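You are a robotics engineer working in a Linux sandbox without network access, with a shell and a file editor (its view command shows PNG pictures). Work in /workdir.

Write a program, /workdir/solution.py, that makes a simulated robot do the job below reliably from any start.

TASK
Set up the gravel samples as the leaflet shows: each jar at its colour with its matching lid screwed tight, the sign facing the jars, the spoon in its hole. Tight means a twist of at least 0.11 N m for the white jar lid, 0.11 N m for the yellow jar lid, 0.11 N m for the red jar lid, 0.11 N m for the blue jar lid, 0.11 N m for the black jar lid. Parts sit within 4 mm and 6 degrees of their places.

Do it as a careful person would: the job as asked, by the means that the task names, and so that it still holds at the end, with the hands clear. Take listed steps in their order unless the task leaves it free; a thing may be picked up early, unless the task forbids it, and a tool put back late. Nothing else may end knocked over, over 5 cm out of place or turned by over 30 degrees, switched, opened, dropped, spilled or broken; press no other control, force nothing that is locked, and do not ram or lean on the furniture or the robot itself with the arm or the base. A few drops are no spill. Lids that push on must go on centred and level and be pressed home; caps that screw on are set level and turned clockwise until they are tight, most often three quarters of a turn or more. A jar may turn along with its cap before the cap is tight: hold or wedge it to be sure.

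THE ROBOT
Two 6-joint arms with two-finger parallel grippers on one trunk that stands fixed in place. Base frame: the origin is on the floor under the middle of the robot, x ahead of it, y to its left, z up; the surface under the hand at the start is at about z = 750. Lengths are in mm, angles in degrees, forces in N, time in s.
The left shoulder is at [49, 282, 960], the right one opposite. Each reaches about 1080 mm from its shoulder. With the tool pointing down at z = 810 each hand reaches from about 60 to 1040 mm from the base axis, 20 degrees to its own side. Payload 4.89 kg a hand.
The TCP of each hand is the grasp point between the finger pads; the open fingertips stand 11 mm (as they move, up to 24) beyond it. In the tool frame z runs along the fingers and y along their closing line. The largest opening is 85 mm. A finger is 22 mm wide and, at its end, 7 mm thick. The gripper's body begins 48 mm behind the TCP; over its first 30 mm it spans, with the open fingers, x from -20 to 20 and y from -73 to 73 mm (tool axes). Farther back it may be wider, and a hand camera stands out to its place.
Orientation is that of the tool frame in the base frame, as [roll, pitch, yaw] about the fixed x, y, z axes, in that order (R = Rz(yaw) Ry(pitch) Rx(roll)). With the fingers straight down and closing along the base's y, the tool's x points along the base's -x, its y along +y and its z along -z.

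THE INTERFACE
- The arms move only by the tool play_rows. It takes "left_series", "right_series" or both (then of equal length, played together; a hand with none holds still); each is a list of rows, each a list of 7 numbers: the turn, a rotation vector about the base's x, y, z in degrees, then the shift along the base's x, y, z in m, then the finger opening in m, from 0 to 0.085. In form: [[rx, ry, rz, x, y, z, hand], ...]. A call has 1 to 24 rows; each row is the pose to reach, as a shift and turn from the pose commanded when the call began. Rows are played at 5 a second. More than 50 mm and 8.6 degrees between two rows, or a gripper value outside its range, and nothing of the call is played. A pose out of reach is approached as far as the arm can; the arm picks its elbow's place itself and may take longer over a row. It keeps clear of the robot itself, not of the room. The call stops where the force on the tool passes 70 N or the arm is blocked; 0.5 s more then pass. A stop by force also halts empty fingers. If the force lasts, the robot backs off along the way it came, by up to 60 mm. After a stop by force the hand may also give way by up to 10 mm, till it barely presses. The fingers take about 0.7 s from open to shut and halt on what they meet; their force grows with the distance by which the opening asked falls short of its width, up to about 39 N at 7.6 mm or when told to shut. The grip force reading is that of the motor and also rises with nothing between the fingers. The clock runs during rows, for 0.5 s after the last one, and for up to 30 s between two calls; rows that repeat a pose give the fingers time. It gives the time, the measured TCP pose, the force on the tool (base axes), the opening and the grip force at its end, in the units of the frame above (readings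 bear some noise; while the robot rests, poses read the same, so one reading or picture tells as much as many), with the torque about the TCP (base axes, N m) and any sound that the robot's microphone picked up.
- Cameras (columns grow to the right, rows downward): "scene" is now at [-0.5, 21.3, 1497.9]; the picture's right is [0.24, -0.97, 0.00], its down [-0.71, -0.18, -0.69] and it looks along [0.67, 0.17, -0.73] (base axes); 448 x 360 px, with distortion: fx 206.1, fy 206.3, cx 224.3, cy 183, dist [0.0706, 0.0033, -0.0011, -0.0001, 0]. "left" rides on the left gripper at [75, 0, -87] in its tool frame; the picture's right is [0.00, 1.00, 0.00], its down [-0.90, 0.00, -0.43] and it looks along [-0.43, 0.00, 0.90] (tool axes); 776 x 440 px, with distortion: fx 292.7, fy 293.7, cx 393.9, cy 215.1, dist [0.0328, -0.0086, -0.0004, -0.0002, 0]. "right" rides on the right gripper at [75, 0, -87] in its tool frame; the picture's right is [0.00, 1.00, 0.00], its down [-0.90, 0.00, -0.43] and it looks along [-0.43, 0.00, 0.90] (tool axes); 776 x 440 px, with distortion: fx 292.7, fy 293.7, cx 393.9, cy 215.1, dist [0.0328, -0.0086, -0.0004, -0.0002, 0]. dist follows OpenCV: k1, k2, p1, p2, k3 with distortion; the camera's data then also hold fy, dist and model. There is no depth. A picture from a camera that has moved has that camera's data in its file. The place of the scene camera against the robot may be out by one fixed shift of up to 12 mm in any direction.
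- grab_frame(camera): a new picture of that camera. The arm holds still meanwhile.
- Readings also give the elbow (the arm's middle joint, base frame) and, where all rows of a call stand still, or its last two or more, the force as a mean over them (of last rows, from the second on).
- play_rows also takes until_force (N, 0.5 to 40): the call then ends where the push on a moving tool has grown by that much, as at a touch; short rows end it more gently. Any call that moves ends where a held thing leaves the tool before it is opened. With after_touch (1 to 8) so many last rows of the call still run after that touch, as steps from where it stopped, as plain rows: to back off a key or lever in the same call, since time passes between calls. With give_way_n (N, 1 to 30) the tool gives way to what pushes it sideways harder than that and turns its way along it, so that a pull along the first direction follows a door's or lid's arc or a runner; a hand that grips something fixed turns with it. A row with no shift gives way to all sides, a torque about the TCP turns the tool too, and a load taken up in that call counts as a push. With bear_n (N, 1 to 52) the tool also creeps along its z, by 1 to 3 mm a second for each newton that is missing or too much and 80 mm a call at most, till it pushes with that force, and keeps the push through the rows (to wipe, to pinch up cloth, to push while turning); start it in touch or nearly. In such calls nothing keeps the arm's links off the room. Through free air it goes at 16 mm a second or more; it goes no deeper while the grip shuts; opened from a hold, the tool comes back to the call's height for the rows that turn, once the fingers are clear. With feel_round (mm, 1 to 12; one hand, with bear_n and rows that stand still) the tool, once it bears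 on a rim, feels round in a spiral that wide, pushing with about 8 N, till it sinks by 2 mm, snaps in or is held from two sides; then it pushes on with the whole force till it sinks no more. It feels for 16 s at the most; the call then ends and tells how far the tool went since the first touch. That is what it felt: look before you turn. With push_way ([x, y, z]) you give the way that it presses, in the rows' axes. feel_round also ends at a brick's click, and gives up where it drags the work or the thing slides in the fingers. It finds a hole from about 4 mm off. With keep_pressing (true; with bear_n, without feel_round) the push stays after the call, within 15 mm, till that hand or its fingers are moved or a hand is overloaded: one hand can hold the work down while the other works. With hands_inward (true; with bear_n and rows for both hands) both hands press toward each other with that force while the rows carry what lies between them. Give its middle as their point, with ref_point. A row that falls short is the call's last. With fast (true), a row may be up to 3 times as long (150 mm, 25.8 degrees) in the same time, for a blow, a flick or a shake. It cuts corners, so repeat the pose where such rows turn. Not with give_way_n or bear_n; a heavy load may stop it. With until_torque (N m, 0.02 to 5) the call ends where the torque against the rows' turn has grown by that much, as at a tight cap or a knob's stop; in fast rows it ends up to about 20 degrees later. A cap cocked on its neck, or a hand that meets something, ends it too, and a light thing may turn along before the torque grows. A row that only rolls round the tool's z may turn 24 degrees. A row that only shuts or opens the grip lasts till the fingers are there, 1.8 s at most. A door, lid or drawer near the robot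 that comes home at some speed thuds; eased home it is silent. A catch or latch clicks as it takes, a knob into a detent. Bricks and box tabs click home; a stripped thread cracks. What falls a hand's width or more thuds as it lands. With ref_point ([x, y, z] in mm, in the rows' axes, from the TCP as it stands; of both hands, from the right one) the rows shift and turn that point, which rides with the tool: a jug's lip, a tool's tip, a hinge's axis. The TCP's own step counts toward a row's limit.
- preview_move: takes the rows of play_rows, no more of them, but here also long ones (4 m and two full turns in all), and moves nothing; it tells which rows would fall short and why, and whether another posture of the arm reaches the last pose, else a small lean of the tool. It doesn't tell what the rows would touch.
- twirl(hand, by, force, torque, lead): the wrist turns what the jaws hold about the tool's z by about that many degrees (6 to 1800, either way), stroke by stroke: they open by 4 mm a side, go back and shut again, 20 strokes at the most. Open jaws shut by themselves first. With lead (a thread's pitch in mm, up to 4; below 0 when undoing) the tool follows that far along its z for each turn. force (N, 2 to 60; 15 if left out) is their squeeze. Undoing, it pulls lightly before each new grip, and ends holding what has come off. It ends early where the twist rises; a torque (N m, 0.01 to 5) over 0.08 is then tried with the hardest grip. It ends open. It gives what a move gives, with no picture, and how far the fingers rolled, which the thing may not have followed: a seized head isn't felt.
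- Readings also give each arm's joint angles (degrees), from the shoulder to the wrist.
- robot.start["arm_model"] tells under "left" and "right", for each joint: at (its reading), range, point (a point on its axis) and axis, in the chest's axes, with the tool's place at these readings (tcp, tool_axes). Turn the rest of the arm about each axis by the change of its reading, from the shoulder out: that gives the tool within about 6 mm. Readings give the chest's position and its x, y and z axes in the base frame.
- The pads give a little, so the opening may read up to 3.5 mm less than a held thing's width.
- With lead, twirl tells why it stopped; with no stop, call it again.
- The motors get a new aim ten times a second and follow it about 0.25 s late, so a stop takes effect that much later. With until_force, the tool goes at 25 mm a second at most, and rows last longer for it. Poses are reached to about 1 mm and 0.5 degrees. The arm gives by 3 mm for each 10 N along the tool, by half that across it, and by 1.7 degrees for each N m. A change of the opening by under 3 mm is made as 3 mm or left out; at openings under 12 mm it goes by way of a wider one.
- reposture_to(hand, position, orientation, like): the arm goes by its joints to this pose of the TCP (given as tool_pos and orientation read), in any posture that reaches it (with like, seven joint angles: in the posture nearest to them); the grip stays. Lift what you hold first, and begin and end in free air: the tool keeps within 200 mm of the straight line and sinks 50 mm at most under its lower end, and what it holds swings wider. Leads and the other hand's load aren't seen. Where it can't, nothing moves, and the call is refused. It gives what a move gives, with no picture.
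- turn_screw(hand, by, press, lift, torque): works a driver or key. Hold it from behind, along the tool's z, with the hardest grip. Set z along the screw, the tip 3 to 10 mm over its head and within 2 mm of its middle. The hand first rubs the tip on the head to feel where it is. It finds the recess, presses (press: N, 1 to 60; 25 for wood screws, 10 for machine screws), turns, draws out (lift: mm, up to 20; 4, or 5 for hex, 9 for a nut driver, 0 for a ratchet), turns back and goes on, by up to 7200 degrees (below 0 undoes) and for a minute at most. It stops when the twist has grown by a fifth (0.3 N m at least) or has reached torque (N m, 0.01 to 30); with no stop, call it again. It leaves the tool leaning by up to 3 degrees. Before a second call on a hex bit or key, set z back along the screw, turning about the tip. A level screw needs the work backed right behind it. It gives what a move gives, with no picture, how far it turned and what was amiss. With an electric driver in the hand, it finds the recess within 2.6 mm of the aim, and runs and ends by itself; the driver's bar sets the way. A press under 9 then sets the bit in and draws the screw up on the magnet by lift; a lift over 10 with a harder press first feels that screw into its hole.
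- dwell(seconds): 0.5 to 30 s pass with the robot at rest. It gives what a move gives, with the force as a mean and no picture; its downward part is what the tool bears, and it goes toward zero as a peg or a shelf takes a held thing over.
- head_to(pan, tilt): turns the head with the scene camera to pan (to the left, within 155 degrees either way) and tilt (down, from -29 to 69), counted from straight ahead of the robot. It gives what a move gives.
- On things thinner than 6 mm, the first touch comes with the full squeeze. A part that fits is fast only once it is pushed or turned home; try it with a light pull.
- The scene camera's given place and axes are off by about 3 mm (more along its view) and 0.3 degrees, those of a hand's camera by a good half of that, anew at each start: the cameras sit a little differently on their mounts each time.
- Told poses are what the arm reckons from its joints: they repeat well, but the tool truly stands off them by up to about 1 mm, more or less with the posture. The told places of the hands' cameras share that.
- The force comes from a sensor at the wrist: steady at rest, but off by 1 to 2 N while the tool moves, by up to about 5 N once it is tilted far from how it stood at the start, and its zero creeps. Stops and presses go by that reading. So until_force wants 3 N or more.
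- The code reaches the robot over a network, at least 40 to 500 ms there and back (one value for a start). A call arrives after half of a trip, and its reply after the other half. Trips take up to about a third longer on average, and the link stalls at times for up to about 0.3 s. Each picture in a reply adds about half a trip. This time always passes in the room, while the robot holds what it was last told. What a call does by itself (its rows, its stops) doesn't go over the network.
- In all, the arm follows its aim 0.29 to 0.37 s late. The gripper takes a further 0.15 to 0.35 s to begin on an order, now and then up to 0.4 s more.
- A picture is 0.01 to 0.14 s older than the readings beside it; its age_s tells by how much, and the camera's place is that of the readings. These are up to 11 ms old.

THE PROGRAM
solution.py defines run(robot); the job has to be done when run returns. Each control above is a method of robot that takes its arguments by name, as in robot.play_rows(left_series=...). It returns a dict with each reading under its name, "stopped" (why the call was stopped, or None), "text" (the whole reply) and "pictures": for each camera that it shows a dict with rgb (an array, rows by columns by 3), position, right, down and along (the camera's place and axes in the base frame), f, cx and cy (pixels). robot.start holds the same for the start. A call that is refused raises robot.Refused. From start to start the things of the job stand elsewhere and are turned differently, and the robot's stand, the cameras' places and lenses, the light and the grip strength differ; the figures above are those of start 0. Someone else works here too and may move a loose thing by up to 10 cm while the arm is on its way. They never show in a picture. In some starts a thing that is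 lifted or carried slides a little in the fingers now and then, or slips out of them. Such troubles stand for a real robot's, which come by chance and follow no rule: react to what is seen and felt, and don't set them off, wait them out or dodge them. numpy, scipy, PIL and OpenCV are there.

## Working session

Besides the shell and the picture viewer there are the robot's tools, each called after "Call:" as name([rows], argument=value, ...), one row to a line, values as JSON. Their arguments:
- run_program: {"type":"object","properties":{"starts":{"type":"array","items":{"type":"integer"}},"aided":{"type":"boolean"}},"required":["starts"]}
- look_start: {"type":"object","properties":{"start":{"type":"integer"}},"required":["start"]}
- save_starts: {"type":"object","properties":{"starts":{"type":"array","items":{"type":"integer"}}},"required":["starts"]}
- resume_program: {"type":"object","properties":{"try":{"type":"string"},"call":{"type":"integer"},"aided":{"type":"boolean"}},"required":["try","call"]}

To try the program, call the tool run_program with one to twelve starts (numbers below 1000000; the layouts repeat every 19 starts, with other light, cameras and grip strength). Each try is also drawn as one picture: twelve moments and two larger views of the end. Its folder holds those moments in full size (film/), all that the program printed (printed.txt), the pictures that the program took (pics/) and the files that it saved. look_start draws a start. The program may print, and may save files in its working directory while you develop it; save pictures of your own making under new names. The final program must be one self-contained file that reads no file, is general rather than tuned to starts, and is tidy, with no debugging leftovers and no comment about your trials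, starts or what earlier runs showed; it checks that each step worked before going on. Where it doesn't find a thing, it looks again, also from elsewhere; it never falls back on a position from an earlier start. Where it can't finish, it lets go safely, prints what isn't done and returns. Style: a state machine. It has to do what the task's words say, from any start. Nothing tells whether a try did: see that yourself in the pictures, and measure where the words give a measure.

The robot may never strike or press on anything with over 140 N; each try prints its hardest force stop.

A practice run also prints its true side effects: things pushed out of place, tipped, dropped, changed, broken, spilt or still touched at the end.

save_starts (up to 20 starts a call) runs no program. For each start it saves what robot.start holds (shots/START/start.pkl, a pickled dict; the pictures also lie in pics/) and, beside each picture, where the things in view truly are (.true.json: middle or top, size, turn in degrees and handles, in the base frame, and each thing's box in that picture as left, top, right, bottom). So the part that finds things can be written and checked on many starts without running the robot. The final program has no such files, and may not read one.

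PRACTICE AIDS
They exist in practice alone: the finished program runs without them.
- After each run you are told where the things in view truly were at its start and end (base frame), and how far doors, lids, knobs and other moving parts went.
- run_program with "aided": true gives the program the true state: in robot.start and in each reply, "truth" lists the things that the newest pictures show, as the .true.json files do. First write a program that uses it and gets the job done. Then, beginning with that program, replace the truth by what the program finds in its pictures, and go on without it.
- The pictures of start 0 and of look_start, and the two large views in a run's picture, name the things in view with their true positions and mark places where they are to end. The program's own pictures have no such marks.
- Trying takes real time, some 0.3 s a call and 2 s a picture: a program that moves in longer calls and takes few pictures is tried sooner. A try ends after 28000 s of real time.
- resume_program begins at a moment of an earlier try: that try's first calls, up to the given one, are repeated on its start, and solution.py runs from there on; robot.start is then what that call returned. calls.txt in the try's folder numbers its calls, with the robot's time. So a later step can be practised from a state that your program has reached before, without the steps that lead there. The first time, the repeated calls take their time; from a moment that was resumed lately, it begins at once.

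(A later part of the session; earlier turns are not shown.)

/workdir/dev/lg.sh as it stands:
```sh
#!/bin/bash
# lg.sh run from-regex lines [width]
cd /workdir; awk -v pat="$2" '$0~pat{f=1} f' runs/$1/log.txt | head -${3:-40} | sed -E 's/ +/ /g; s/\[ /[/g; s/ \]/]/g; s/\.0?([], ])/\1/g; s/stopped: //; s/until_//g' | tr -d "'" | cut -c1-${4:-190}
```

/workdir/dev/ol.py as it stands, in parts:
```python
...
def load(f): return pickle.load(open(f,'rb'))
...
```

```bash
cd /workdir; cat dev/p4_things.py dev/p5_parts.py dev/p6_hand.py
```

```text
# ---------------------------------------------------------------- seeing the other things

# Ranges of log(red / green), log(blue / green) and log(green) in a balanced picture.
TINTS = {
    "white": ((-0.09, 0.10), (-0.16, 0.08), (4.55, 9.0)),
    "yellow": ((-0.03, 0.20), (-9.0, -0.19), (4.3, 9.0)),
    "red": ((0.25, 9.0), (-0.27, 0.05), (3.6, 5.2)),
    "blue": ((-9.0, -0.08), (0.14, 9.0), (3.6, 9.0)),
    "black": ((-0.08, 0.07), (-0.07, 0.08), (0.0, 4.72)),
    "tray": ((-0.33, -0.10), (-0.22, -0.02), (4.2, 9.0)),
    "table": ((0.02, 0.32), (-0.24, 0.04), (0.0, 4.6)),
    "spoon": ((-0.28, -0.08), (-0.45, -0.21), (4.0, 9.0)),
    "fish": ((0.33, 9.0), (-9.0, -0.62), (4.0, 9.0)),
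}


def tinted(view, points, tint):
    """1 where the points show that tint, 0 where they don't or are out of sight."""
    r, g, b = np.moveaxis(np.log(view.colours(points) + 10.0), -1, 0)
    match = view.sees(points)
    for value, (low, high) in zip((r - g, b - g, g), TINTS[tint]):
        match = match & (value > low) & (value < high)
    return np.float32(match)


def averaged(image, kernel):
    return cv2.filter2D(image, -1, np.float32(kernel) / kernel.sum(), borderType=cv2.BORDER_CONSTANT)


def search_spot(view, tint, heights, radius, area):
    """How well an upright round thing of that tint stands out at each place of an area."""
    step = area[1, 0, 0] - area[0, 0, 0]
    patch = grid([0, 0], step * np.ceil((radius + 16) / step), step)
    r = apart(patch, [0, 0])
    ring = (r > radius + 6) & (r < radius + 16)
    layers = [cv2.blur(tinted(view, at(area, z), tint), (3, 3)) for z in np.linspace(*heights, 3)]
    solid = np.min(layers, axis=0)
    sectors = [ring & (patch @ yawed(a)[:2, 0] > 0.7 * r) for a in range(0, 360, 45)]
    return averaged(solid, r < radius) - np.max([averaged(solid, s) for s in sectors], axis=0)


def search_figure(view, tint, inner, outer, feet):
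    """How well a figure of that tint, given by points in and round it, stands at each foot."""
    inner, outer = (tinted(view, feet[..., None, :] + points, tint).mean(-1) for points in (inner, outer))
    return inner - outer


def find_tray(view, centre, step=5.0):
    """The frame of the tray nearest the centre, and how sure it is."""
    area = grid(centre, 420.0, step)
    green = tinted(view, at(area, RIM_Z), "tray")
    patch = grid([0, 0], 185.0, step)
    best = (-9.0, None)
    for yaw in range(-135, -45, 5):
        gap = outside(np.array([0.0, 0.0, yaw]), TRAY_HALF, patch)
        score = averaged(green, gap < 0) - averaged(green, (gap > 3) & (gap < 20))
        score = score * (score > 0.35) - apart(area, centre) / 1500
        if score.max() > best[0]:
            best = (score.max(), [*area.reshape(-1, 2)[score.argmax()], yaw])

    def shape(frame, eye):
        rim = place(frame, TRAY_HALF * SQUARE, RIM_Z)
        return np.vstack([edge(rim[i - 1], rim[i], 14)[1:-1] for i in range(4)])

    return fit([view], shape, best[1], [10.0, 10.0, 5.0], (6, 4, 2))


def find_table_edge(view, behind):
    """A frame on the table's front edge, with its x onto the table, and how sure it is."""
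    ys = np.arange(-200.0, 201.0, 10.0)
    xs = np.arange(-400.0, 0.0, 2.0)
    best = (-1.0, None)
    for yaw in np.arange(-20.0, 21.0, 2.0):
        frame = np.array([*behind[:2], yaw])
        points = place(frame, np.stack(np.meshgrid(xs, ys, indexing="ij"), -1), TABLE_Z)
        seen = view.sees(points)
        share = (2 * tinted(view, points, "table") - seen).mean(1)
        rise = np.correlate(share, np.repeat([-1.0, 1.0], 6), "same")
        score = rise - 0.5 * np.cumsum(np.maximum(share, 0))
        if score.max() > best[0]:
            best = (score.max(), [*place(frame, [xs[score.argmax()], 0.0], 0)[:2], yaw])
    if best[1] is None:
        return None, 0.0
    return fit([view], lambda q, eye: edge(*place(q, [[0, ys[0]], [0, ys[-1]]], TABLE_Z), len(ys)),
               best[1], [10.0, 0.1, 3.0])


# ---------------------------------------------------------------- the parts

class Part:
    """A thing that goes onto the stand. Its frame lies in its foot, with z up and its face to -y."""

    colour = None
    side = "right"    # the hand that fetches it
    rest = WELL_Z     # the height of its foot once it is put in
    entry = STAND_Z   # the height at which its foot meets the rim of its place

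    def __init__(self, name, seat):
        self.name, self.seat = name, seat
        self.pose = None     # where it was last seen
        self.in_hand = None  # its pose in the tool frame, while it is held
        self.taken_at = None  # the tool's pose when it was gripped
        self.aim = None      # where its foot is to go
        self.placed = self.tight = self.done = False
        self.tries = 0

    def nominal_hold(self, lean, along=0.0):
        """Its pose in the frame of a tool that grips it with that lean, that far off its middle."""
        return Pose([along, 0.0, self.grip_height], tool(180, lean)).inverse()

    def refine(self, views, guesses, spread):
        """The pose that fits the views best, from guesses that may be off by spread in own axes."""
        fits = []
        for guess in guesses:
            def shape(q, eye):
                pose = guess @ Pose(q[:3], turn(q[3:]))
                return posed(pose, self.outline(pose.inverse() @ eye))

            q, met = fit(views, shape, np.zeros(6), np.maximum(spread, 0.005))
            fits.append((guess @ Pose(q[:3], turn(q[3:])), met))
        return max(fits, key=lambda found: found[1])


class Round(Part):
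    """A jar or a lid."""

    standing_spread = (4, 4, 0, 0, 0, 0)
    held_spread = (3, 0.3, 5, 0, 3, 0)
    seated_spread = (0.3, 0.3, 4, 0, 0, 0)

    def __init__(self, colour):
        super().__init__(f"{colour} {type(self).__name__.lower()}", WELLS[colour])
        self.colour = colour

    def search(self, view, area, yaw):
        return search_spot(view, self.colour, np.add(self.tinted_span, TRAY_Z), self.tinted_radius, area)


class Jar(Round):
    side = "left"
    solid = rings(19.0, [0.0, 35.0, 70.0])
    tinted_span, tinted_radius = (3.0, 56.0), 17.0
    grip_height, opening, squeeze, width = 59.0, 62.0, 25.0, 37.6
    approach = 45.0
    holds = [(lean, 0) for lean in range(0, 31, 6)]
    grip_yaws = (180, 200, 160, 220, 240, 260, 280, 300, 320, 340, 0, 20)
    put_yaws = (180, 195, 165, 210, 150)

    def outline(self, eye):
        return np.vstack(drum(eye, 19.2, 37.3, 50.3))  # its coloured band


class Lid(Round):
    solid = rings(20.5, [0.0, 13.5])
    tinted_span, tinted_radius = (0.0, 13.5), 20.5
    grip_height, opening, squeeze, width = 26.0, 58.0, 30.0, 40.6
    approach = 35.0
    holds = [(lean, 0) for lean in range(0, 26, 5)]
    grip_yaws = (300, 320, 280, 340, 260, 0, 240, 20, 220, 40, 200)
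    put_yaws = (40, 20, 0, -20, -40)
    rest, entry = WELL_Z + 65.5, WELL_Z + 70.0

    def outline(self, eye):
        away = -unit(at(eye, 0.0))
        far = arc(13.25 * UP, away, np.cross(UP, away), 20.35, np.linspace(-95, 95, 17))
        return np.vstack([far, *drum(eye, 20.5, 0.7, 13.25)])


def upright(xz, y=0.0):
    """Points of the plane at y, from their x and z."""
    return at(xz, y)[..., [0, 2, 1]]


def oval(centre, half_x, half_z, angles, shows):
    return arc(np.asarray(centre), half_x * X, half_z * UP, 1.0, np.asarray(angles), shows)


class Flat(Part):
    """The sign or the spoon: it stands in a holder and has a face."""

    standing_spread = (4, 4, 0, 3, 0.5, 3)
    held_spread = (3, 0.5, 5, 0.5, 3, 0.3)
    seated_spread = (1, 0.3, 4, 3, 1, 0.3)
    approach = 48.0
    grip_yaws = put_yaws = (0,)

    def search(self, view, area, yaw):
        inner, outer = (upright(points) @ yawed(yaw).T for points in (self.inner, self.outer))
        return search_figure(view, self.tint, inner, outer, at(area, TRAY_Z))


class Sign(Flat):
    solid = lattice(np.linspace(-80, 80, 11), [-1.5, 1.5], [0.0, 60.0, 90.0, 125.0])
    grip_height, opening, squeeze, width = 114.0, 32.0, 0.0, 2.8
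    holds = [(0, 0), (10, 0), (20, 0), (30, 0), (30, 20), (35, 40), (40, 60)]
    tint = "fish"
    inner = [(-28, 59), (-20, 56), (-10, 54), (-10, 62), (-10, 69), (-4, 74), (0, 56), (6, 62),
             (18, 62), (25, 69), (25, 54)]
    outer = [(-37, 62), (-26, 74), (-26, 49), (-10, 45), (10, 53), (10, 70), (32, 62), (-10, 82)]

    def outline(self, eye):
        face = eye[1] < -0.25 * np.linalg.norm(eye)
        rim = upright([(-80, 0), (80, 0), (80, 125), (-80, 125)], -1.5)
        tail = upright([(9.5, 61.5), (31.25, 76.5), (24, 61.5), (31.25, 46.5)], -1.5)
        parts = [oval((-10.5, -1.5, 61.5), 21.25, 11.0, np.r_[30, 45, 105:340:15], face)]
        for i in range(4):
            parts += [edge(rim[i - 1], rim[i], 12, face), edge(tail[i - 1], tail[i], 5, face)[1:-1]]
        for y in (-1.5, 1.5):  # seen edge-on, its near end shows as a strip
            parts.append(edge(*upright([(80, 0), (80, 125)], y), 12, abs(eye[1]) < 8 and eye[0] > 80))
        return np.vstack(parts)


class Spoon(Flat):
    solid = np.vstack([rings(6.0, [0.0, 40.0], 6), lattice([-13.5, 13.5], [-4.5, 4.5], [75.0, 103.0])])
    grip_height, opening, squeeze, width = 89.0, 36.0, 0.0, 8.8
    holds = [(lean, 0) for lean in range(0, 41, 10)]
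    tint = "spoon"
    inner = [(x, z) for x in (-3, 3) for z in (25, 40, 55)] + [(x, z) for x in (-8, 0, 8) for z in (80, 92)]
    outer = [(x, z) for x in (-11, 11) for z in (25, 40, 55)] + [(-19, 86), (19, 86), (0, 110)]

    def outline(self, eye):
        face = abs(eye[1]) > 0.5 * np.linalg.norm(eye - 86 * UP)
        return np.vstack([drum(eye, 6.0, 8.0, 54.0)[1],
                          oval((0.0, -3.0, 85.7), 13.5, 17.3, np.arange(-50, 231, 14), face)])


def scatter(pose):
    """Guesses round a rough pose."""
    return [pose.shifted(2.5 * shift) for shift in (0 * X, X, -X, Y, -Y)]


def slips(tool_pose, in_hand):
    """Guesses for a part that has slid or swung between the fingers."""
    return [(tool_pose @ Pose([x, 0, 0], turn(swing * Y)) @ in_hand).shifted(-drop * UP)
            for x, drop, swing in [(0, 0, 0), (0, 4, 0), (0, 8, 0), (0, 12, 0), (0, -4, 0), (4, 2, 0), (-4, 2, 0),
                                   (0, 2, 5), (0, 2, -5), (0, 4, 12), (0, 4, -12)]]


# ---------------------------------------------------------------- the hands

class Trouble(Exception):
    """A step didn't work out."""


class Hand:
    """One arm with its gripper and camera."""

    def __init__(self, robot, side):
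        self.robot, self.side, self.reply = robot, side, robot.start
        self.sign = 1.0 if side == "left" else -1.0
        self.opening = min(self.read("grip_width"), 85.0)
        self.mount, self.gain = np.zeros(6), np.ones(3)
        model = robot.start["arm_model"][side]
        chest = Pose(robot.start["chest position"], np.transpose(robot.start["chest axes"]))
        joints, across = np.array(model["point"]), np.array(model["axis"][1])
        along = np.array(model["tool_axes"][2])
        self.base = chest @ joints[0]
        self.length = (model["tcp"] - joints[5]) @ along
        wrist = model["tcp"] - self.length * along
        self.offset = (wrist - joints[0]) @ across
        links = np.linalg.norm(np.cross(np.diff([*joints[[1, 3, 4]], wrist], axis=0), across), axis=1)
        self.span, self.wrist = links[0] + links[1], links[2]

    def read(self, name):
        return self.reply[f"{self.side}_{name}"]

    @property
    def pose(self):
        axes = Rotation.from_euler("xyz", self.read("orientation"), degrees=True).as_matrix()
        return Pose(self.read("tool_pos"), axes)

    def bearing(self, pose):
        """The way that the arm points when the tool has that pose, and the wrist from the base."""
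        wrist = pose.point - self.length * pose.axes[:, 2] - self.base
        aside = np.arcsin(np.clip(self.offset / apart(wrist, [0, 0]), -1, 1))
        return np.degrees(np.arctan2(wrist[..., 1], wrist[..., 0]) - aside), wrist

    def slack(self, pose):
        """How much farther the arm could stretch in that pose."""
        angle, wrist = self.bearing(pose)
        c, s, z = np.cos(np.radians(angle)), np.sin(np.radians(angle)), pose.axes[:, 2]
        lean = np.arctan2(z[0] * c + z[1] * s, -z[2])
        return self.span - np.hypot(wrist[..., 0] * c + wrist[..., 1] * s - self.wrist * np.cos(lean),
                                    wrist[..., 2] - self.wrist * np.sin(lean))

    def roll(self, pose):
        """The last joint's angle in that pose."""
        return wrap(heading(pose.axes) - self.bearing(pose)[0])

    def within_reach(self, pose, slack=10):
        while self.slack(pose) < slack and apart(pose.point, self.base) > 500:
            pose = pose.shifted(3.0 * unit(at(self.base - pose.point, 0.0)))
        return pose

    def play(self, rows, **options):
        """Play rows of turn, shift and opening. Tells whether they ran to their end."""
        series = [[float(v) for v in (*spin, *np.divide(shift, 1000), opening / 1000)]
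                  for spin, shift, opening in rows]
        self.reply = self.robot.play_rows(**{f"{self.side}_series": series}, **options)
        self.opening = rows[-1][2]
        if self.reply["stopped"] and not options:
            raise Trouble(f"the {self.side} hand was stopped: {self.reply['stopped']}")
        return not self.reply["stopped"]

    def between(self, a, b, step):
        """Poses from a to b that keep the last joint within its range."""
        swing = self.bearing(b)[0] + self.roll(b) - self.bearing(a)[0] - self.roll(a)
        lean = rotvec(yawed(-swing) @ b.axes @ a.axes.T)
        count = max(np.linalg.norm(b.point - a.point) / step, np.linalg.norm(lean + swing * UP) / 8)
        return [Pose(a.point + f * (b.point - a.point), yawed(f * swing) @ turn(f * lean) @ a.axes)
                for f in np.linspace(0, 1, int(count) + 2)[1:]]

    def move(self, *goals, opening=None, step=45.0, **options):
        """Go through the goals. With until_force, tells whether the way was free."""
        opening = self.opening if opening is None else opening
        path = [self.pose]
        for goal in goals:
            path += self.between(path[-1], goal, step) + ([] if options else [goal])
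        for first in range(0, len(path) - 1, 22):
            start = path[first]
            rows = [(rotvec(p.axes @ start.axes.T), p.point - start.point, opening)
                    for p in path[first + 1:first + 23]]
            if not self.play(rows, **options):
                return False
        miss = self.pose.inverse() @ path[-1]
        if np.linalg.norm(miss.point) > 6 or np.linalg.norm(rotvec(miss.axes)) > 3:
            raise Trouble(f"the {self.side} hand falls short of its aim")
        return True

    def travel(self, goal, over=TRAVEL_Z, **options):
        """Up, across and down to the goal."""
        way = [self.within_reach(p.at_height(over), 2) for p in (self.pose, goal) if p.point[2] < over - 3]
        self.move(*way, goal, **options)

    def nudge(self, shift):
        self.play([(np.zeros(3), shift, self.opening)] * 2)

    def settle(self, aim, tip=(0.0, 0.0, 0.0)):
        """Bring a point of the tool frame level over the aim, by what the joints read."""
        for _ in range(3):
            error = at(aim - self.pose @ tip, 0.0)
            if np.linalg.norm(error) > 0.5:
                self.nudge(0.8 * error)

    def grip(self, opening):
        """Drive the fingers to an opening. Gives the width at which they come to rest."""
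        self.play([(np.zeros(3), np.zeros(3), opening)] * 3)
        return self.read("grip_width")

    def unload(self, keep=0.0):
        """Rise till the hand presses down with no more than keep."""
        press = self.read("force")[2] - keep
        if press > 2:
            self.nudge(GIVE * min(press, 70.0) * UP)

    def solids(self):
        boxes = gripper_boxes(np.clip(self.read("grip_width"), 0, 85)) + [-1, 1]
        return [self.pose @ lattice(*box) for box in boxes]

    def look(self):
        picture = self.robot.grab_frame(camera=self.side)["pictures"][self.side]
        return View(picture, self.mount, self.gain).without(self.solids()[:-1])

    def vantage(self, point, distance, yaw, lean):
        """A pose from which the camera has the point at that distance, well clear of the fingers."""
        axes = tool(yaw, lean)
        pose = Pose(point - distance * tool(yaw, lean + 15)[:, 2] - axes @ CAMERA, axes)
        return self.within_reach(pose.at_height(max(pose.point[2], TRAVEL_Z)))

    def look_at(self, point, distance, yaw, lean=0.0):
        self.travel(self.vantage(point, distance, yaw, lean), opening=85.0)
        return self.look()

    def park(self):
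        self.travel(Pose(at(self.base + 480 * X, TRAVEL_Z + 85), tool(0)), opening=85.0)
```

```bash
cd /workdir; cat dev/hook.py dev/mk.py dev/ed.py; ls runs/013_start0
```

```text
# ================= dev hook (never in the final file)
import pickle as _pk, time as _tm, traceback as _tb, sys as _sys
np.set_printoptions(precision=1, suppress=True, linewidth=250)
_run = run
def run(robot):
    global fit
    L = open('log.txt', 'w'); meta = []; T = {}; S = dict(n=0, t=0, job=None)
    def log(*a): L.write(' '.join(str(x) for x in a) + '\n'); L.flush()
    def tname(p): return {'Jar': f'{p.colour} gravel jar', 'Lid': f'{p.colour} jar lid', 'Sign': 'gravel sign', 'Spoon': 'green sample spoon'}[type(p).__name__]
    def note(r):
        for t in r.get('truth') or []:
            t.setdefault('tilt', 0); t.setdefault('yaw', 0); o = T.get(t['name']); T[t['name']] = t; j = S['job']
            mine = j and j.part and tname(j.part) == t['name']
            if o and not mine and (np.abs(np.subtract(o['centre'], t['centre'])).max() > 2.5 or abs(o['tilt'] - t['tilt']) > 5):
                log('   MOVED', t['name'], o['centre'], '->', t['centre'], o['yaw'], '->', t['yaw'], 'tilt', t['tilt'])
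    note(robot.start)
    class R:
        start = robot.start; Refused = robot.Refused
        def __getattr__(s, k):
            def call(**kw):
                S['n'] += 1; r = getattr(robot, k)(**kw); S['t'] = r.get('time', S['t']); note(r)
                if k == 'play_rows':
                    h = 'left' if 'left_series' in kw else 'right'; rows = kw[h + '_series']; a = np.array
                    txt = [x for x in r['text'].split('\n') if not x.startswith(('left_', 'right_', 'time', 'chest', 'head'))]
                    log(f"  {S['n']} t{r['time']} {h[0]} {len(rows)}r", a(rows[-1]) * [1, 1, 1, 1e3, 1e3, 1e3, 1e3], {k: v for k, v in kw.items() if 'series' not in k} or '', '>', a(r[h + '_tool_pos']), a(r[h + '_orientation']),
                        'F', a(r[h + '_force']), 'M', r[h + '_moment'], 'w', r[h + '_grip_width'], r[h + '_finger_force'], ' '.join(txt)[:260].replace('the force on the tool changed by as much as was asked', 'TOUCH'))
                return r
            return call
    look = Hand.look
    def look2(h):
        v = look(h); j = S['job']
        meta.append(dict(n=S['n'], side=h.side, mount=h.mount, gain=h.gain, state=S.get('state'), part=j.part and j.part.name, truth=dict(T), stand=j.stand, trays=dict(j.trays), table=j.table,
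                         placed=[p.name for p in j.parts if p.placed], hands={k: (x.pose.point, x.pose.axes, x.read('grip_width')) for k, x in j.hands.items()},
                         in_hand=j.part and j.part.in_hand and (j.part.in_hand.point, j.part.in_hand.axes)))
        _pk.dump(meta, open('meta.pkl', 'wb')); log(f"  {S['n']} look {h.side}")
        return v
    Hand.look = look2
    refine = Part.refine
    def refine2(p, views, guesses, spread):
        po, met = refine(p, views, guesses, spread); t = T.get(tname(p)); c = po @ [0, 0, p.solid[:, 2].max() / 2]; d = guesses[0].inverse() @ po
        log('   FIT', p.name, len(guesses), 'met %.2f' % met, c, 'd', d.point, rotvec(d.axes), *(('err', c - t['centre'], 'tilt', t['tilt']) if t else ()))
        return po, met
    Part.refine = refine2
    fit0 = fit
    def fit(views, shape, guess, *a):
        q, met = fit0(views, shape, guess, *a); t = T.get('wooden sample stand')
        if shape is stand_shape: log('   STAND met %.2f' % met, q, *(('err', q - [*t['centre'][:2], t['yaw']]) if t else ()))
        return q, met
    def wrapst(name):
        f = getattr(Job, name)
        def g(j):
            S['state'] = name; t0 = _tm.process_time(); log(f"== {name} {j.part.name if j.part else ''} call {S['n']} t{S['t']}")
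            snap = dict(parts=[{k: ((v.point, v.axes) if isinstance(v, Pose) else v) for k, v in p.__dict__.items()} for p in j.parts], part=j.part and j.parts.index(j.part), state=name,
                        job={k: v for k, v in j.__dict__.items() if k in ('stand', 'table', 'trays', 'tries')}, hands={k: dict(mount=h.mount, gain=h.gain, opening=h.opening) for k, h in j.hands.items()})
            S.setdefault('snaps', {}).setdefault(S['n'], _pk.dumps(snap)); _pk.dump(S['snaps'], open('snaps.pkl', 'wb'))
            try: return f(j)
            except Exception as e: log('!! ', type(e).__name__, e); raise
        g.__name__ = name; setattr(Job, name, g)
    for name in _STATES:
        if hasattr(Job, name): wrapst(name)
    S['job'] = j = Job(R())
    if _RESUME:
        snap = _pk.loads(_RESUME); j.__dict__.update(snap['job']); S['n'] = _CALL
        for p, d in zip(j.parts, snap['parts']): p.__dict__.update({k: (Pose(*v) if k in ('pose', 'in_hand') and v else v) for k, v in d.items()})
        for k, d in snap['hands'].items(): j.hands[k].__dict__.update(d)
        j.part = None if snap['part'] is None else j.parts[snap['part']]
        def first():
            del j.survey
            return _FIRST(j, log) or getattr(j, snap['state'])
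        j.survey = first
    try: j.run()
    except Exception: print(_tb.format_exc()[-300:]); log(_tb.format_exc())
    print('t', S['t'], 'calls', S['n'], 'cpu', round(_tm.process_time()))
_STATES = 'survey arrange gauge choose hunt locate grasp carry align insert screw release check inspect recover finish rescue'.split()
_RESUME = None
_FIRST = lambda j, log: None
import sys,glob,pickle
# mk.py [final | run call [extra.py]]
s=''.join(open(f).read() for f in sorted(glob.glob('/workdir/dev/p[0-9]_*.py')))
a=sys.argv[1:]
if a[:1]!=['final']:
    s+=open('/workdir/dev/hook.py').read()
    if a and not a[0].endswith('.py'):
        s+=f"_CALL={a[1]}\n_RESUME={pickle.load(open(f'/workdir/runs/{a[0]}/snaps.pkl','rb'))[int(a[1])]!r}\n"; a=a[2:]
    for f in a: s+=open(f).read()
compile(s,'s','exec'); open('/workdir/solution.py','w').write(s); print(len(s.splitlines()),'lines')
class F:
    def __init__(s,n):
        import glob; s.f=glob.glob(f'/workdir/dev/{n}*.py')[0]; s.s=open(s.f).read()
    def rep(s,a,b,n=1):
        assert s.s.count(a)==n,(s.s.count(a),a); s.s=s.s.replace(a,b); open(s.f,'w').write(s.s)
    def cut(s,a,b,new):
        assert s.s.count(a)==1,(s.s.count(a),a); i=s.s.index(a); k=s.s.index(b,i+1) if b else len(s.s); s.s=s.s[:i]+new+s.s[k:]; open(s.f,'w').write(s.s)
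calls.txt
film
film.png
log.txt
meta.pkl
pics
printed.txt
snaps.pkl
solution.py
```

```bash
cd /workdir; dev/lg.sh 013_start0 '== insert white lid' 75 200
```

```text
== insert white lid call 184 t334.0
 185 t337.9 r 3r [-1.1 -1.1 0.4 0.5 -1.8 -11.9 30] {force: 5} > [660.6 175.2 860.2] [179.8 -1.4 -46.9] F [0.2 0.3 0.3] M [-0.02, 0.07, 0.02] w 40.8 37.5 right joints allow a turn about the tools z of:
 186 t339 r 2r [0 0 0 -0.3 -0.3 0 30] > [660.6 175 860.1] [179.8 -1.4 -47] F [0.3 0.3 0.3] M [-0.03, 0.08, 0.02] w 40.8 37.7 right joints allow a turn about the tools z of: [270, -70]
 187 t341.5 r 8r [0 0 0 0 0 -15.5 30] {force: 4} > [660.2 175 849.2] [179.8 -1.7 -46.9] F [0.3 0.8 0.2] M [0.01, 0.05, 0.02] w 40.8 37 right joints allow a turn about the tools z of: [270, -70] stoppe
== release white lid call 187 t341.5
 188 t343.2 r 3r [0 0 0 0 0 0 53.6] > [660.2 175 849.2] [179.8 -1.7 -46.9] F [0.4 0.2 -0.3] M [-0.01, 0.1, 0.02] w 54 0.1 right joints allow a turn about the tools z of: [270, -70]
 189 t345.4 r 7r [0 0 0 0 0 80 53.6] > [660.4 174.7 929] [179.7 -1.7 -46.9] F [0 0.7 -0.4] M [-0.08, 0.04, 0] w 54 0.1 right joints allow a turn about the tools z of: [270, -70]
== check white lid call 189 t345.4
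 190 look left
 STAND met 0.93 [671.3 78.3 -87.1] err [0.3 -1.7 -0.1]
 FIT white lid 2 met 0.86 [660.3 172.7 828.3] d [1.2 -0.3 4.1] [0 0 -0] err [1.3 -2.3 -0.7] tilt 0
 191 t348.8 r 11r [28.4 2.9 -71.8 -31.1 -54.8 80.5 85] > [629.3 119.2 1009.2] [-179.8 24.9 -120] F [0.2 0.6 0.5] M [-0.08, 0.08, -0.01] w 84.8 0 right joints allow a turn about the tools z of: [200, -
 192 look right
 STAND met 1.00 [670.2 81.1 -86.9] err [-0.8 1.1 0.1]
 FIT white lid 2 met 0.96 [658.5 176.6 827] d [-0 -0.5 2.7] [0 0 -0] err [-0.5 1.6 -2] tilt 0
== screw white lid call 192 t348.8
 193 t350.4 l 2r [0.5 0 0.1 -13.3 1.4 8.4 85] > [463.1 207.4 1017.7] [-179.9 39.8 171] F [-0.3 -2.9 0.4] M [0.36, -0.05, 0.23] w 85.2 0 left joints allow a turn about the tools z of: [170, -170]
 194 t353.8 r 13r [-26.5 -2.8 72 29 56.3 -137.7 54] > [658.1 175.6 871.8] [179.8 0 -46.9] F [0.7 0.4 0.3] M [-0.04, 0.14, 0.01] w 54 0 right joints allow a turn about the tools z of: [270, -70]
 195 t356 r 7r [0 0 0 0 0 -25.3 54] {force: 5} > [658 176 846.6] [179.8 0 -46.9] F [0.2 0.2 0.3] M [-0.04, 0.06, 0.02] w 54 0 right joints allow a turn about the tools z of: [270, -70]
 196 t358 r 3r [0 0 0 0 0 0 30] > [658.1 176 846.9] [179.8 0 -46.9] F [0.9 0.4 0.5] M [-0.03, 0.1, 0.03] w 40.8 39.1 right joints allow a turn about the tools z of: [270, -70]
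 197 t359.6 r 4r [-0 -0 -80 0 0 0 30] {bear_n: 12, torque: 0.25} > [658.8 176.2 846.1] [-180 0.3 -126.8] F [0.6 -0.4 10.8] M [-0.07, 0.06, 0.03] w 40.8 39 right joints allow a turn about the tools z o
 198 t363.1 r 8r [0 0 79.9 0 0 1 30] > [657.8 176 841.3] [180 0.3 -46.9] F [0.7 0.9 0.4] M [-0.09, 0.09, 0.01] w 40.4 36.4 right joints allow a turn about the tools z of: [270, -70]
 199 t364.6 r 4r [-0 -0 -80 0 0 0 30] {bear_n: 12, torque: 0.25} > [659.3 176.4 840.2] [180 0.4 -126.8] F [1.8 -0.5 9.9] M [-0.07, -0.03, 0.05] w 40.4 36.8 right joints allow a turn about the tools z 
 200 t368.1 r 8r [0 0 79.9 0 0 6.6 30] > [658.5 176.3 840.7] [179.9 0.1 -47.1] F [0.3 0.6 -0.8] M [-0.06, 0.09, 0] w 40.4 34 right joints allow a turn about the tools z of: [270, -70]
 201 t369.7 r 4r [-0 -0 -80 0 0 0 30] {bear_n: 12, torque: 0.25} > [659.2 176.8 839.9] [-179.9 0.3 -126.9] F [1.7 -0.3 11.2] M [-0.13, 0.08, 0.04] w 40.4 34 right joints allow a turn about the tools z
 202 t373.4 r 8r [0 0 79.8 0 0 7.3 30] > [658.4 176.3 840.4] [-179.9 0.2 -47.3] F [0.8 0.3 0.3] M [-0.04, 0.14, 0] w 40.8 37.1 right joints allow a turn about the tools z of: [270, -70]
 203 t375.2 r 4r [-0 -0 -80 0 0 0 30] {bear_n: 12, torque: 0.25} > [659.1 176.2 839.6] [-180 0.4 -127.1] F [0.8 -0.7 11.9] M [-0.08, 0.05, 0.03] w 40.8 37 right joints allow a turn about the tools z o
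 204 t378.6 r 8r [0 0 79.8 0 0 7.8 30] > [657.9 176 840.7] [180 0.2 -47.4] F [0.7 0.3 -0.2] M [0.01, 0.11, 0] w 40.4 36.7 right joints allow a turn about the tools z of: [270, -70]
 205 t380.2 r 4r [-0 -0 -80 0 0 0 30] {bear_n: 24, torque: 0.25} > [659.3 176.5 839.2] [-179.7 0.6 -127.4] F [-1 -3 22.6] M [-0.04, 0.15, 0.03] w 40 36.4 right joints allow a turn about the tools z of
 206 t383.7 r 8r [0 0 80 0 0 11.8 30] > [658.4 176.1 838.4] [-179.9 0.3 -47.4] F [0.3 -0.2 -0.3] M [0.02, 0.09, 0] w 40.8 36.3 right joints allow a turn about the tools z of: [270, -70]
 207 t385.3 r 4r [-0 -0 -80 0 0 0 30] {bear_n: 28, torque: 0.25} > [659.6 176.7 832.7] [-180 0.7 -127.1] F [-0.4 0.1 19.4] M [-0.09, 0.07, 0.04] w 40 34 right joints allow a turn about the tools z of:
 208 t389 r 8r [0 0 79.7 0 0 17.2 30] > [658.2 175.6 839.4] [179.9 0.1 -47.6] F [0.9 0.2 -0.3] M [-0.02, 0.09, 0] w 40.8 37.9 right joints allow a turn about the tools z of: [270, -70]
 209 t390.6 r 4r [-0 -0 -80 0 0 0 30] {bear_n: 32, torque: 0.25} > [659.2 177 832.2] [-180 0.7 -127.3] F [0.5 -0.1 20.3] M [0, 0.16, 0.11] w 40.8 37.3 right joints allow a turn about the tools z of: [
 210 t394.3 r 8r [0 0 79.7 0 0 18 30] > [658.2 175.8 840] [-179.9 0 -47.9] F [1 0.1 -0.6] M [0.01, 0.15, -0.01] w 40.8 35.3 right joints allow a turn about the tools z of: [270, -70]
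 211 t395.9 r 4r [-0 -0 -80 0 0 0 30] {bear_n: 36, torque: 0.25} > [659.1 177 831.1] [-179.9 0.6 -127.7] F [-0.7 -0.4 22.9] M [-0.03, 0.12, 0.14] w 40.4 33 right joints allow a turn about the tools z 
 212 t399.5 r 8r [0 0 79.8 0 0 20 30] > [657.8 175.8 838.9] [179.8 0.2 -48.2] F [0.6 0.1 0] M [-0.02, 0.1, -0.02] w 40.8 36.5 right joints allow a turn about the tools z of: [270, -80]
 213 t401.6 r 4r [-0 -0 -80 0 0 0 30] {bear_n: 40, torque: 0.25} > [659 177 820.4] [-179.7 0.7 -128.2] F [0.9 -0.1 20.3] M [0.04, 0.16, 0.08] w 40.4 35.1 right joints allow a turn about the tools z of
!! Trouble the fingers slid off it
== recover white lid call 213 t401.6
 214 t402.7 l 2r [0 -0.2 0.2 -11.8 1.6 8.4 85] > [450.8 209.3 1026.6] [179.8 40.3 171.3] F [-0.3 -2.3 0.2] M [0.31, -0.06, 0.18] w 85.2 0 left joints allow a turn about the tools z of: [170, -170]
 215 t403.9 r 2r [0 0 0 0 0 6.7 30] > [659 176.7 820] [-179.9 0.6 -128.4] F [3.7 2.6 6.6] M [0.04, 0.07, -0.01] w 40.4 35.3 right joints allow a turn about the tools z of: [190, -160]
 216 t406.1 r 3r [0 0 0 0 0 0 54.4] > [659.1 176.7 820.1] [-179.9 0.6 -128.4] F [0.4 0.5 0.3] M [-0.06, 0.09, 0.01] w 54 0.1 right joints allow a turn about the tools z of: [190, -160]
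 217 t407.9 r 5r [0 0 0 0 0 97.9 54.4] > [657.6 176.3 913.2] [179.8 0.2 -128.4] F [0.3 0 -1] M [0.01, 0.06, 0] w 54 0 right joints allow a turn about the tools z of: [190, -160]
== check white lid call 217 t407.9
 218 look left
 STAND met 0.96 [671.5 78.6 -87.2] err [1.5 -1.4 -0.2]
 FIT white lid 2 met 0.96 [660.6 173.5 823.6] d [0.7 -0.2 -0.7] [0 0 -0] err [1.6 -2.5 -1.4] tilt 0
 219 t410.4 r 7r [20.4 -14.1 8.2 -28 -56.2 96.3 85] > [629.2 119.5 1010.5] [-179.6 25.1 -119.6] F [0.6 1.1 0] M [-0.11, 0.12, -0.03] w 85.2 0 right joints allow a turn about the tools z of: [200, -140
 220 look right
 STAND met 1.00 [670.3 81.2 -86.9] err [0.3 1.2 0.1]
 FIT white lid 2 met 0.94 [658.2 177 823.4] d [-0.3 -0.8 -0.9] [0 0 -0] err [-0.8 1 -1.6] tilt 0
== screw white lid call 220 t410.4
 221 t412 l 2r [-0.1 0.3 -0.3 -11.5 1.8 8.1 85] > [440.1 210.8 1033.8] [-179.9 39.8 171] F [0.6 -2.4 0.4] M [0.31, 0.05, 0.18] w 85.2 0 left joints allow a turn about the tools z of: [170, -170]
 222 t415.3 r 13r [-26.7 -2.7 71.6 29.1 56 -139 54] > [658.8 175.6 870.9] [179.8 -0.1 -47.2] F [0.6 0.2 -0.1] M [-0.03, 0.1, 0.01] w 54 0.2 right joints allow a turn about the tools z of: [270, -70]
 223 t416.5 r 2r [0 0 0 -0.4 -0.1 0 54] > [658.9 175.6 871] [179.9 -0.1 -47.3] F [0.5 -0.4 -0.1] M [0.06, 0.07, 0.01] w 54 0.1 right joints allow a turn about the tools z of: [270, -70]
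 224 t417.7 r 2r [0 0 0 -0.5 -0.1 0 54] > [657.8 175.6 871.1] [179.9 -0.1 -47.3] F [0.8 0.3 -0.3] M [-0.02, 0.13, 0] w 54 0 right joints allow a turn about the tools z of: [270, -70]
 225 t419.9 r 7r [0 0 0 0 0 -24.6 54] {force: 5} > [658.2 175.7 846.4] [179.9 -0.1 -47.3] F [0.6 -0.4 0.4] M [0.08, 0.12, 0.02] w 54 0 right joints allow a turn about the tools z of: [270, -70]
 226 t421.8 r 3r [0 0 0 0 0 0 30] > [658.3 175.7 846.6] [179.9 -0.2 -46.8] F [1.4 0 0.9] M [0.03, 0.12, 0.01] w 40.8 36.7 right joints allow a turn about the tools z of: [270, -70]
 227 t423.4 r 4r [-0 -0 -80 0 0 0 30] {bear_n: 12, torque: 0.25} > [658.4 175.3 846.2] [179.8 0.2 -126.8] F [1.7 -1.1 10.8] M [-0.03, 0.26, 0.12] w 40.8 36.8 right joints allow a turn about the tools 
 228 t426.9 r 8r [0 0 80 0 0 0.9 30] > [657.7 175.4 840.6] [179.8 -0.3 -47.1] F [0.8 0.1 0.1] M [0.03, 0.11, 0.01] w 40 36.3 right joints allow a turn about the tools z of: [270, -70]
 229 t428.5 r 4r [-0 -0 -80 0 0 0 30] {bear_n: 12, torque: 0.25} > [658.7 176.1 840.4] [179.9 -0.1 -126.9] F [2.1 -0.9 11.7] M [0, 0.3, 0.08] w 40 36.2 right joints allow a turn about the tools z of: 
 230 t431.9 r 8r [0 0 79.8 0 0 7 30] > [657.8 175.9 841.1] [179.9 -0.2 -47.2] F [1.1 0.2 -0.7] M [0, 0.13, 0.01] w 40.8 37.7 right joints allow a turn about the tools z of: [270, -70]
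 231 t433.4 r 4r [-0 -0 -80 0 0 0 30] {bear_n: 12, torque: 0.25} > [658.8 176.1 840.6] [-179.9 0.1 -126.9] F [2.8 0 11.6] M [-0.05, 0.13, 0.1] w 40.8 38.2 right joints allow a turn about the tools z o
 232 t437 r 8r [0 0 79.7 0 0 6.7 30] > [657.6 175.9 840.9] [180 -0.1 -47.3] F [1.2 0.1 -0.1] M [0, 0.17, 0] w 40.4 37.2 right joints allow a turn about the tools z of: [270, -70]
 233 t438.5 r 4r [-0 -0 -80 0 0 0 30] {bear_n: 12, torque: 0.25} > [658.9 176.1 840.5] [-179.8 0.3 -127.3] F [3 0.3 11.8] M [-0.02, 0.15, 0.08] w 40.4 37.5 right joints allow a turn about the tools z 
 234 t442.2 r 8r [0 0 80 0 0 6.9 30] > [658.2 175.4 840.9] [179.9 -0.1 -47.7] F [0.9 0.1 -0.3] M [0.05, 0.13, 0.01] w 40.8 34.2 right joints allow a turn about the tools z of: [270, -70]
 235 t443.8 r 4r [-0 -0 -80 0 0 0 30] {bear_n: 24, torque: 0.25} > [659.2 176.3 837.1] [180 0.5 -127.3] F [1.2 -0.5 19] M [0.01, 0.07, 0.16] w 40.4 33.4 right joints allow a turn about the tools z of:
 236 t447.4 r 8r [0 0 79.6 0 0 12.7 30] > [657.6 175.7 839.9] [-179.8 -0.3 -47.9] F [1.6 0.4 -0.2] M [0.04, 0.09, 0] w 40.8 37.4 right joints allow a turn about the tools z of: [270, -70]
 237 t449.2 r 4r [-0 -0 -80 0 0 0 30] {bear_n: 28, torque: 0.25} > [659.1 176.7 834.3] [-180 0.5 -127.7] F [1.9 0.5 19.3] M [0.1, 0.12, 0.09] w 40.8 36.8 right joints allow a turn about the tools z of
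 238 t452.9 r 8r [0 0 79.8 0 0 15.6 30] > [658.3 175 839.8] [179.9 0 -48] F [1 0.3 -0.3] M [-0.04, 0.16, -0.02] w 40.4 38.5 right joints allow a turn about the tools z of: [270, -80]
 239 t455.1 r 4r [-0 -0 -80 0 0 0 30] {bear_n: 32, torque: 0.25} > [659.8 176.1 831.8] [-179.8 0.6 -126.4] F [0.3 0.1 -0.4] M [-0.02, 0.08, -0.01] w 40.4 36.2 right joints allow a turn about the tools
 240 t459.1 r 8r [0 0 78.4 0 0 11.7 30] > [659.7 176.4 845.2] [-179.7 0.7 -47.6] F [0.8 -0.1 -0.4] M [0.02, 0.16, 0] w 40.8 37.9 right joints allow a turn about the tools z of: [270, -70]
 241 t460.8 r 4r [-0 -0 -80 0 0 0 30] {bear_n: 36, torque: 0.25} > [660.5 177.7 835.5] [-179.6 1.2 -127.5] F [1.6 0.5 18.4] M [0.08, 0.12, 0.09] w 40.8 36.9 right joints allow a turn about the tools z
 242 t464.4 r 8r [0 0 79.9 0 0 14.1 30] > [659.7 176.4 839.2] [-179.8 0.7 -47.8] F [1 0.2 -0.3] M [-0.02, 0.17, 0] w 40 33.2 right joints allow a turn about the tools z of: [270, -70]
 243 t465.9 r 4r [-0 -0 -80 0 0 0 30] {bear_n: 40, torque: 0.25} > [660.8 178.2 830.5] [-179.6 1.2 -127.4] F [-1.1 -1.6 22.7] M [0.08, 0.15, 0.19] w 40 32.5 right joints allow a turn about the tools z
```

```bash
cd /workdir; dev/lg.sh 013_start0 '== grasp yellow jar' 45 220
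```

```text
== grasp yellow jar call 120 t228.5
 121 t230.2 l 2r [-0.1 0.1 -0.2 -1 1.2 0.3 62] > [598.8 304 857.8] [179.9 -0.1 95.6] F [0.6 -1 0.6] M [0.15, 0.08, 0.02] w 62.4 0.1 left joints allow a turn about the tools z of: [80, -260]
 122 t232.8 l 9r [-0.1 0.1 -0.2 0.4 -0.4 -44.8 62] {force: 5} > [599.3 303.5 813.2] [179.9 0.4 95.1] F [0.1 -0.3 0.5] M [0.04, 0.01, 0.02] w 62.4 0 left joints allow a turn about the tools z of: [80, -260]
 123 t234 l 2r [0 0 0 -0.2 0.4 0 62] > [599.4 303.5 813.3] [179.9 0.4 95.1] F [0.2 -0.2 0.9] M [0.04, 0.04, 0.02] w 62.4 0.1 left joints allow a turn about the tools z of: [80, -260]
 124 t235.2 l 2r [0 0 0 -0.3 0.4 0 62] > [599.2 304.5 813.4] [179.9 0.4 95.2] F [0.2 -0.6 0.9] M [0.08, 0.02, 0.01] w 62.4 0.1 left joints allow a turn about the tools z of: [80, -260]
 125 look left
 FIT yellow jar 1 met 0.94 [599.2 303.4 789] d [0.2 -0.1 -0] [0 0 -0] err [1.2 -2.6 0] tilt 0
 126 t237.6 l 3r [0 0 0 0 0 0 25] > [599.2 304.5 813.5] [179.9 0.4 95.1] F [0.2 -1 1.1] M [0.14, 0.02, 0.01] w 38 39 left joints allow a turn about the tools z of: [80, -260]
 127 t239.2 l 4r [0 0 0 0 0 25 25] > [599 304.3 838.2] [179.9 0.4 95.1] F [0.1 -0.5 -1] M [0.09, 0.02, 0] w 38 39.3 left joints allow a turn about the tools z of: [80, -260]
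== carry yellow jar call 127 t239.2
 128 t240.7 l 12r [0.4 0.1 -1.9 62.4 -175.1 67.3 25] > [599 302.2 906.2] [179.9 0.3 95.1] F [0.4 -0.6 0.2] M [0.09, 0.06, 0] w 25.2 0.1 left joints allow a turn about the tools z of: [80, -260] stopped in row 5 (left han
!! Trouble the left hand was stopped in row 5 (left hand): the held thing left the tool; the commanded pose is now the measured one
== recover yellow jar call 128 t240.7
 129 t241.9 r 2r [0.1 0 0.2 -23.5 -6.2 17.3 85] > [458.4 74.6 1025.8] [-179.9 40 -164.9] F [0.5 2 0.4] M [-0.23, 0.15, -0.16] w 85.2 0 right joints allow a turn about the tools z of: [150, -200]
 130 t243 l 2r [0 0 0 0 0 11.8 25] > [599.1 302.4 918] [179.9 0.4 95.1] F [-0.1 -0.6 0.5] M [0.09, -0.01, -0.02] w 25.2 0 left joints allow a turn about the tools z of: [80, -260]
== hunt yellow jar call 130 t243.0
 131 t245.8 l 10r [-12.3 -9.3 64.5 -16.2 57.2 83.1 85] > [583 359.4 1001.3] [179.9 15 160] F [-0.3 -1.5 0.1] M [0.24, -0.06, 0.05] w 85.2 0 left joints allow a turn about the tools z of: [140, -200]
 132 look left
 133 t248.9 l 10r [13 9.2 -69.6 79.8 -10.8 13.4 85] > [663.3 348 1014.7] [-179.6 0 89.9] F [0 -0.4 0.5] M [0.06, -0.01, 0] w 85.2 0 left joints allow a turn about the tools z of: [80, -270]
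 134 look left
== locate yellow jar call 134 t248.9
 135 t251.4 l 7r [0 -0.4 5.5 -63 -45 -156.7 62] > [599.5 303.5 857.6] [179.6 -0.2 95.7] F [0.3 -0.6 0.7] M [0.08, 0.03, 0.01] w 62.4 0.1 left joints allow a turn about the tools z of: [80, -260]
 136 look left
 FIT yellow jar 5 met 0.88 [600.6 302.6 789] d [-1.5 0.4 0] [0 -0 -0] err [0.6 -2.4 0] tilt 0
== grasp yellow jar call 136 t251.4
 137 t253.2 l 2r [-0.2 0.4 -0.3 1.1 -0.9 0.4 62] > [600.8 303 857.7] [-179.9 -0.1 95.2] F [0.1 -0.6 0.2] M [0.09, 0.02, 0.01] w 62.4 0.1 left joints allow a turn about the tools z of: [80, -260]
 138 t255.7 l 9r [-0.1 -0.1 0.2 -0.2 -0.4 -44.7 62] {force: 5} > [600.4 303 813.9] [-180 0.4 95.7] F [-0.1 -0.5 0.8] M [0.08, -0.02, 0.01] w 62.4 0.1 left joints allow a turn about the tools z of: [80, -260]
 139 look left
 FIT yellow jar 1 met 0.97 [600.7 303 789] d [-0.4 0.1 -0] [0 0 -0] err [0.7 -2 0] tilt 0
 140 t258 l 3r [0 0 0 0 0 0 25] > [600.4 303 814] [179.9 0.4 95.7] F [0.3 -0.6 1.1] M [0.11, -0.01, 0.01] w 37.6 38.5 left joints allow a turn about the tools z of: [80, -260]
 141 t259.6 l 4r [0 0 0 0 0 25 25] > [600.8 302.4 838.3] [-180 0.4 95.7] F [0.5 -0.6 -1.1] M [0.08, 0.06, -0.01] w 37.6 39 left joints allow a turn about the tools z of: [80, -260]
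== carry yellow jar call 141 t259.6
 142 t262.7 l 12r [0.4 0 -2.5 60.7 -173.7 67.7 25] > [661.6 128.5 906.3] [180 0.1 93.1] F [0.2 -0.1 -0.7] M [0.02, 0.05, 0] w 37.2 39 left joints allow a turn about the tools z of: [100, -240]
== align yellow jar call 142 t262.7
 143 look left
 144 look right
 STAND met 0.95 [669.8 80.9 -86.7] err [-0.2 0.9 0.3]
 STAND met 0.93 [671.7 78.1 -86.8] err [1.7 -1.9 0.2]
 FIT yellow jar 1 met 1.00 [661.7 128.9 881.7] d [0.8 -0.1 0.4] [0 -0.5 0] err [0.7 -2.1 0.7] tilt 0
== insert yellow jar call 144 t262.7
 145 t267 l 14r [-0.4 -0 0.1 1.4 -3 -63.7 25] {force: 5} > [662.5 125.6 842.8] [180 0.1 93.1] F [0.5 -0.6 -0.5] M [0.07, 0.06, 0.01] w 37.2 39 left joints allow a turn about the tools z of: [100, -240]
 146 t268.2 l 2r [0 0 0 0.4 -0.5 0 25] > [662.5 125.6 843] [180 0.1 93.1] F [0.5 -0.8 -0.1] M [0.09, 0.06, 0.02] w 37.2 39.4 left joints allow a turn about the tools z of: [100, -240]
 147 t269.3 l 2r [0 0 0 0.4 -0.5 0 25] > [663.7 124.8 842.5] [180 0.1 93.1] F [0 -0.5 -0.3] M [0.07, -0.01, 0.01] w 37.2 38.8 left joints allow a turn about the tools z of: [100, -240]
 148 t270.5 l 2r [0 0 0 -0.5 0.2 0 25] > [662.6 124.3 842.1] [180 0.1 93.1] F [0.3 -0.2 -0.4] M [0.02, 0.05, 0] w 37.2 39.2 left joints allow a turn about the tools z of: [100, -240]
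 149 t274.3 l 16r [0 0 0 0 0 -31 25] {force: 4} > [663 124.6 818.1] [180 0.1 93.1] F [0.6 -0.7 0.9] M [0.09, 0.07, 0.01] w 37.2 38.9 left joints allow a turn about the tools z of: [100, -240] stopped in row 16 (left hand
```

```bash
cd /workdir; cat dev/x1.py | head -40; grep -n "== " runs/013_start0/log.txt | sed -n '38,70p'; python3 -c "
import pickle;m=pickle.load(open('runs/013_start0/meta.pkl','rb'))
for x in m:
    if x['n']>180:
        t=x['truth'];print(x['n'],[(t[k]['yaw']) for k in ('white gravel jar','white jar lid','yellow gravel jar','yellow jar lid')])
print(t['white jar lid'],t['white gravel jar'])"; cat runs/013_start0/printed.txt
```

```text
def _FIRST(j, log):
    h=j.hands['left']; w=j.hands['right']
    r=j.robot.preview_move(left_series=[[0,0,0,-.013,-.043,0,.025]]); print(r['text'][:400], list(r.keys()))
    h.nudge([-5,-10,0]); print([x for x in h.reply['text'].split('\n') if len(x)>75][:3])
    w.move(w.pose.shifted([-100,0,0]))
    for d in (1,1,-1,-1,.5,.5,-.5,-.5,.2,.2,-.2,-.2,.1,-.1,2,-2):
        p=h.pose.point; h.nudge([0,d,0]); print(d,h.pose.point-p,end='; ')
    print()
    for d in (1,1,-1,-1,.5,.5,-.5,-.5,.2,.2,-.2,-.2):
        p=h.pose.point; h.nudge([d,0,0]); print(d,h.pose.point-p,end='; ')
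    print()
    for d in (-3,-3,-5,-10,10,-3,-10):
        p=h.pose.point; h.play([(np.zeros(3),[0,0,d*k/5],25) for k in range(1,6)]); print(d,h.pose.point-p,end='; ')
    return lambda: None
222:== grasp yellow jar call 136 t251.4
229:== carry yellow jar call 141 t259.6
231:== align yellow jar call 142 t262.7
237:== insert yellow jar call 144 t262.7
243:== release yellow jar call 149 t274.3
246:== check yellow jar call 151 t278.3
250:== choose yellow jar call 152 t278.3
252:== locate white jar call 153 t280.2
256:== grasp white jar call 155 t283.1
263:== carry white jar call 160 t291.4
265:== align white jar call 161 t294.0
271:== insert white jar call 163 t294.0
275:== release white jar call 166 t303.2
278:== check white jar call 168 t307.1
282:== choose white jar call 169 t307.1
285:== locate white lid call 171 t314.8
289:== grasp white lid call 173 t318.0
299:== carry white lid call 181 t329.6
301:== align white lid call 182 t334.0
309:== insert white lid call 184 t334.0
313:== release white lid call 187 t341.5
316:== check white lid call 189 t345.4
324:== screw white lid call 192 t348.8
347:== recover white lid call 213 t401.6
352:== check white lid call 217 t407.9
360:== screw white lid call 220 t410.4
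384:== release white lid call 243 t465.9
388:== check white lid call 246 t471.4
392:== choose white lid call 247 t471.4
394:== locate yellow lid call 248 t473.2
398:== grasp yellow lid call 250 t477.4
406:== carry yellow lid call 256 t486.3
408:== align yellow lid call 257 t490.7
183 [-87.0, 12.0, -96.0, -90.0]
184 [-87.0, 13.0, -96.0, -90.0]
190 [-86.0, 13.0, -96.0, -90.0]
192 [-86.0, 13.0, -96.0, -90.0]
218 [92.0, 20.0, -96.0, -90.0]
220 [92.0, 20.0, -96.0, -90.0]
247 [121.0, 40.0, -96.0, -90.0]
250 [121.0, 40.0, -96.0, -90.0]
254 [121.0, 40.0, -96.0, -90.0]
258 [121.0, 40.0, -96.0, 13.0]
259 [121.0, 40.0, -96.0, 13.0]
265 [121.0, 40.0, -96.0, 13.0]
267 [121.0, 40.0, -96.0, 13.0]
297 [121.0, 40.0, -14.0, -83.0]
299 [121.0, 40.0, -14.0, -83.0]
327 [121.0, 40.0, 46.0, -25.0]
329 [121.0, 40.0, 46.0, -25.0]
361 [121.0, 40.0, -45.0, -116.0]
363 [121.0, 40.0, -45.0, -116.0]
{'name': 'white jar lid', 'centre': [661.0, 177.0, 825.0], 'size': [41.0, 41.0, 14.0], 'yaw': 40.0, 'tilt': 0, 'foot_top_z': [818.0, 831.0]} {'name': 'white gravel jar', 'centre': [661.0, 177.0, 793.0], 'size': [38.0, 38.0, 70.0], 'yaw': 121.0, 'tilt': 0, 'foot_top_z': [758.0, 828.0]}
carry (yellow jar): the left hand was stopped: stopped in row 5 (left hand): the held thing left the tool; the commanded pose is now the measured one
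screw (white lid): the fingers slid off it
screw (yellow lid): the fingers slid off it
screw (yellow lid): the fingers slid off it
recover (yellow lid): the right hand falls short of its aim
screw (yellow lid): the fingers slid off it
recover (yellow lid): the right hand falls short of its aim
check (yellow lid): too many tries
Not done: yellow lid, red lid, blue lid, black lid, sign, spoon
t 725.7 calls 367 cpu 27
```

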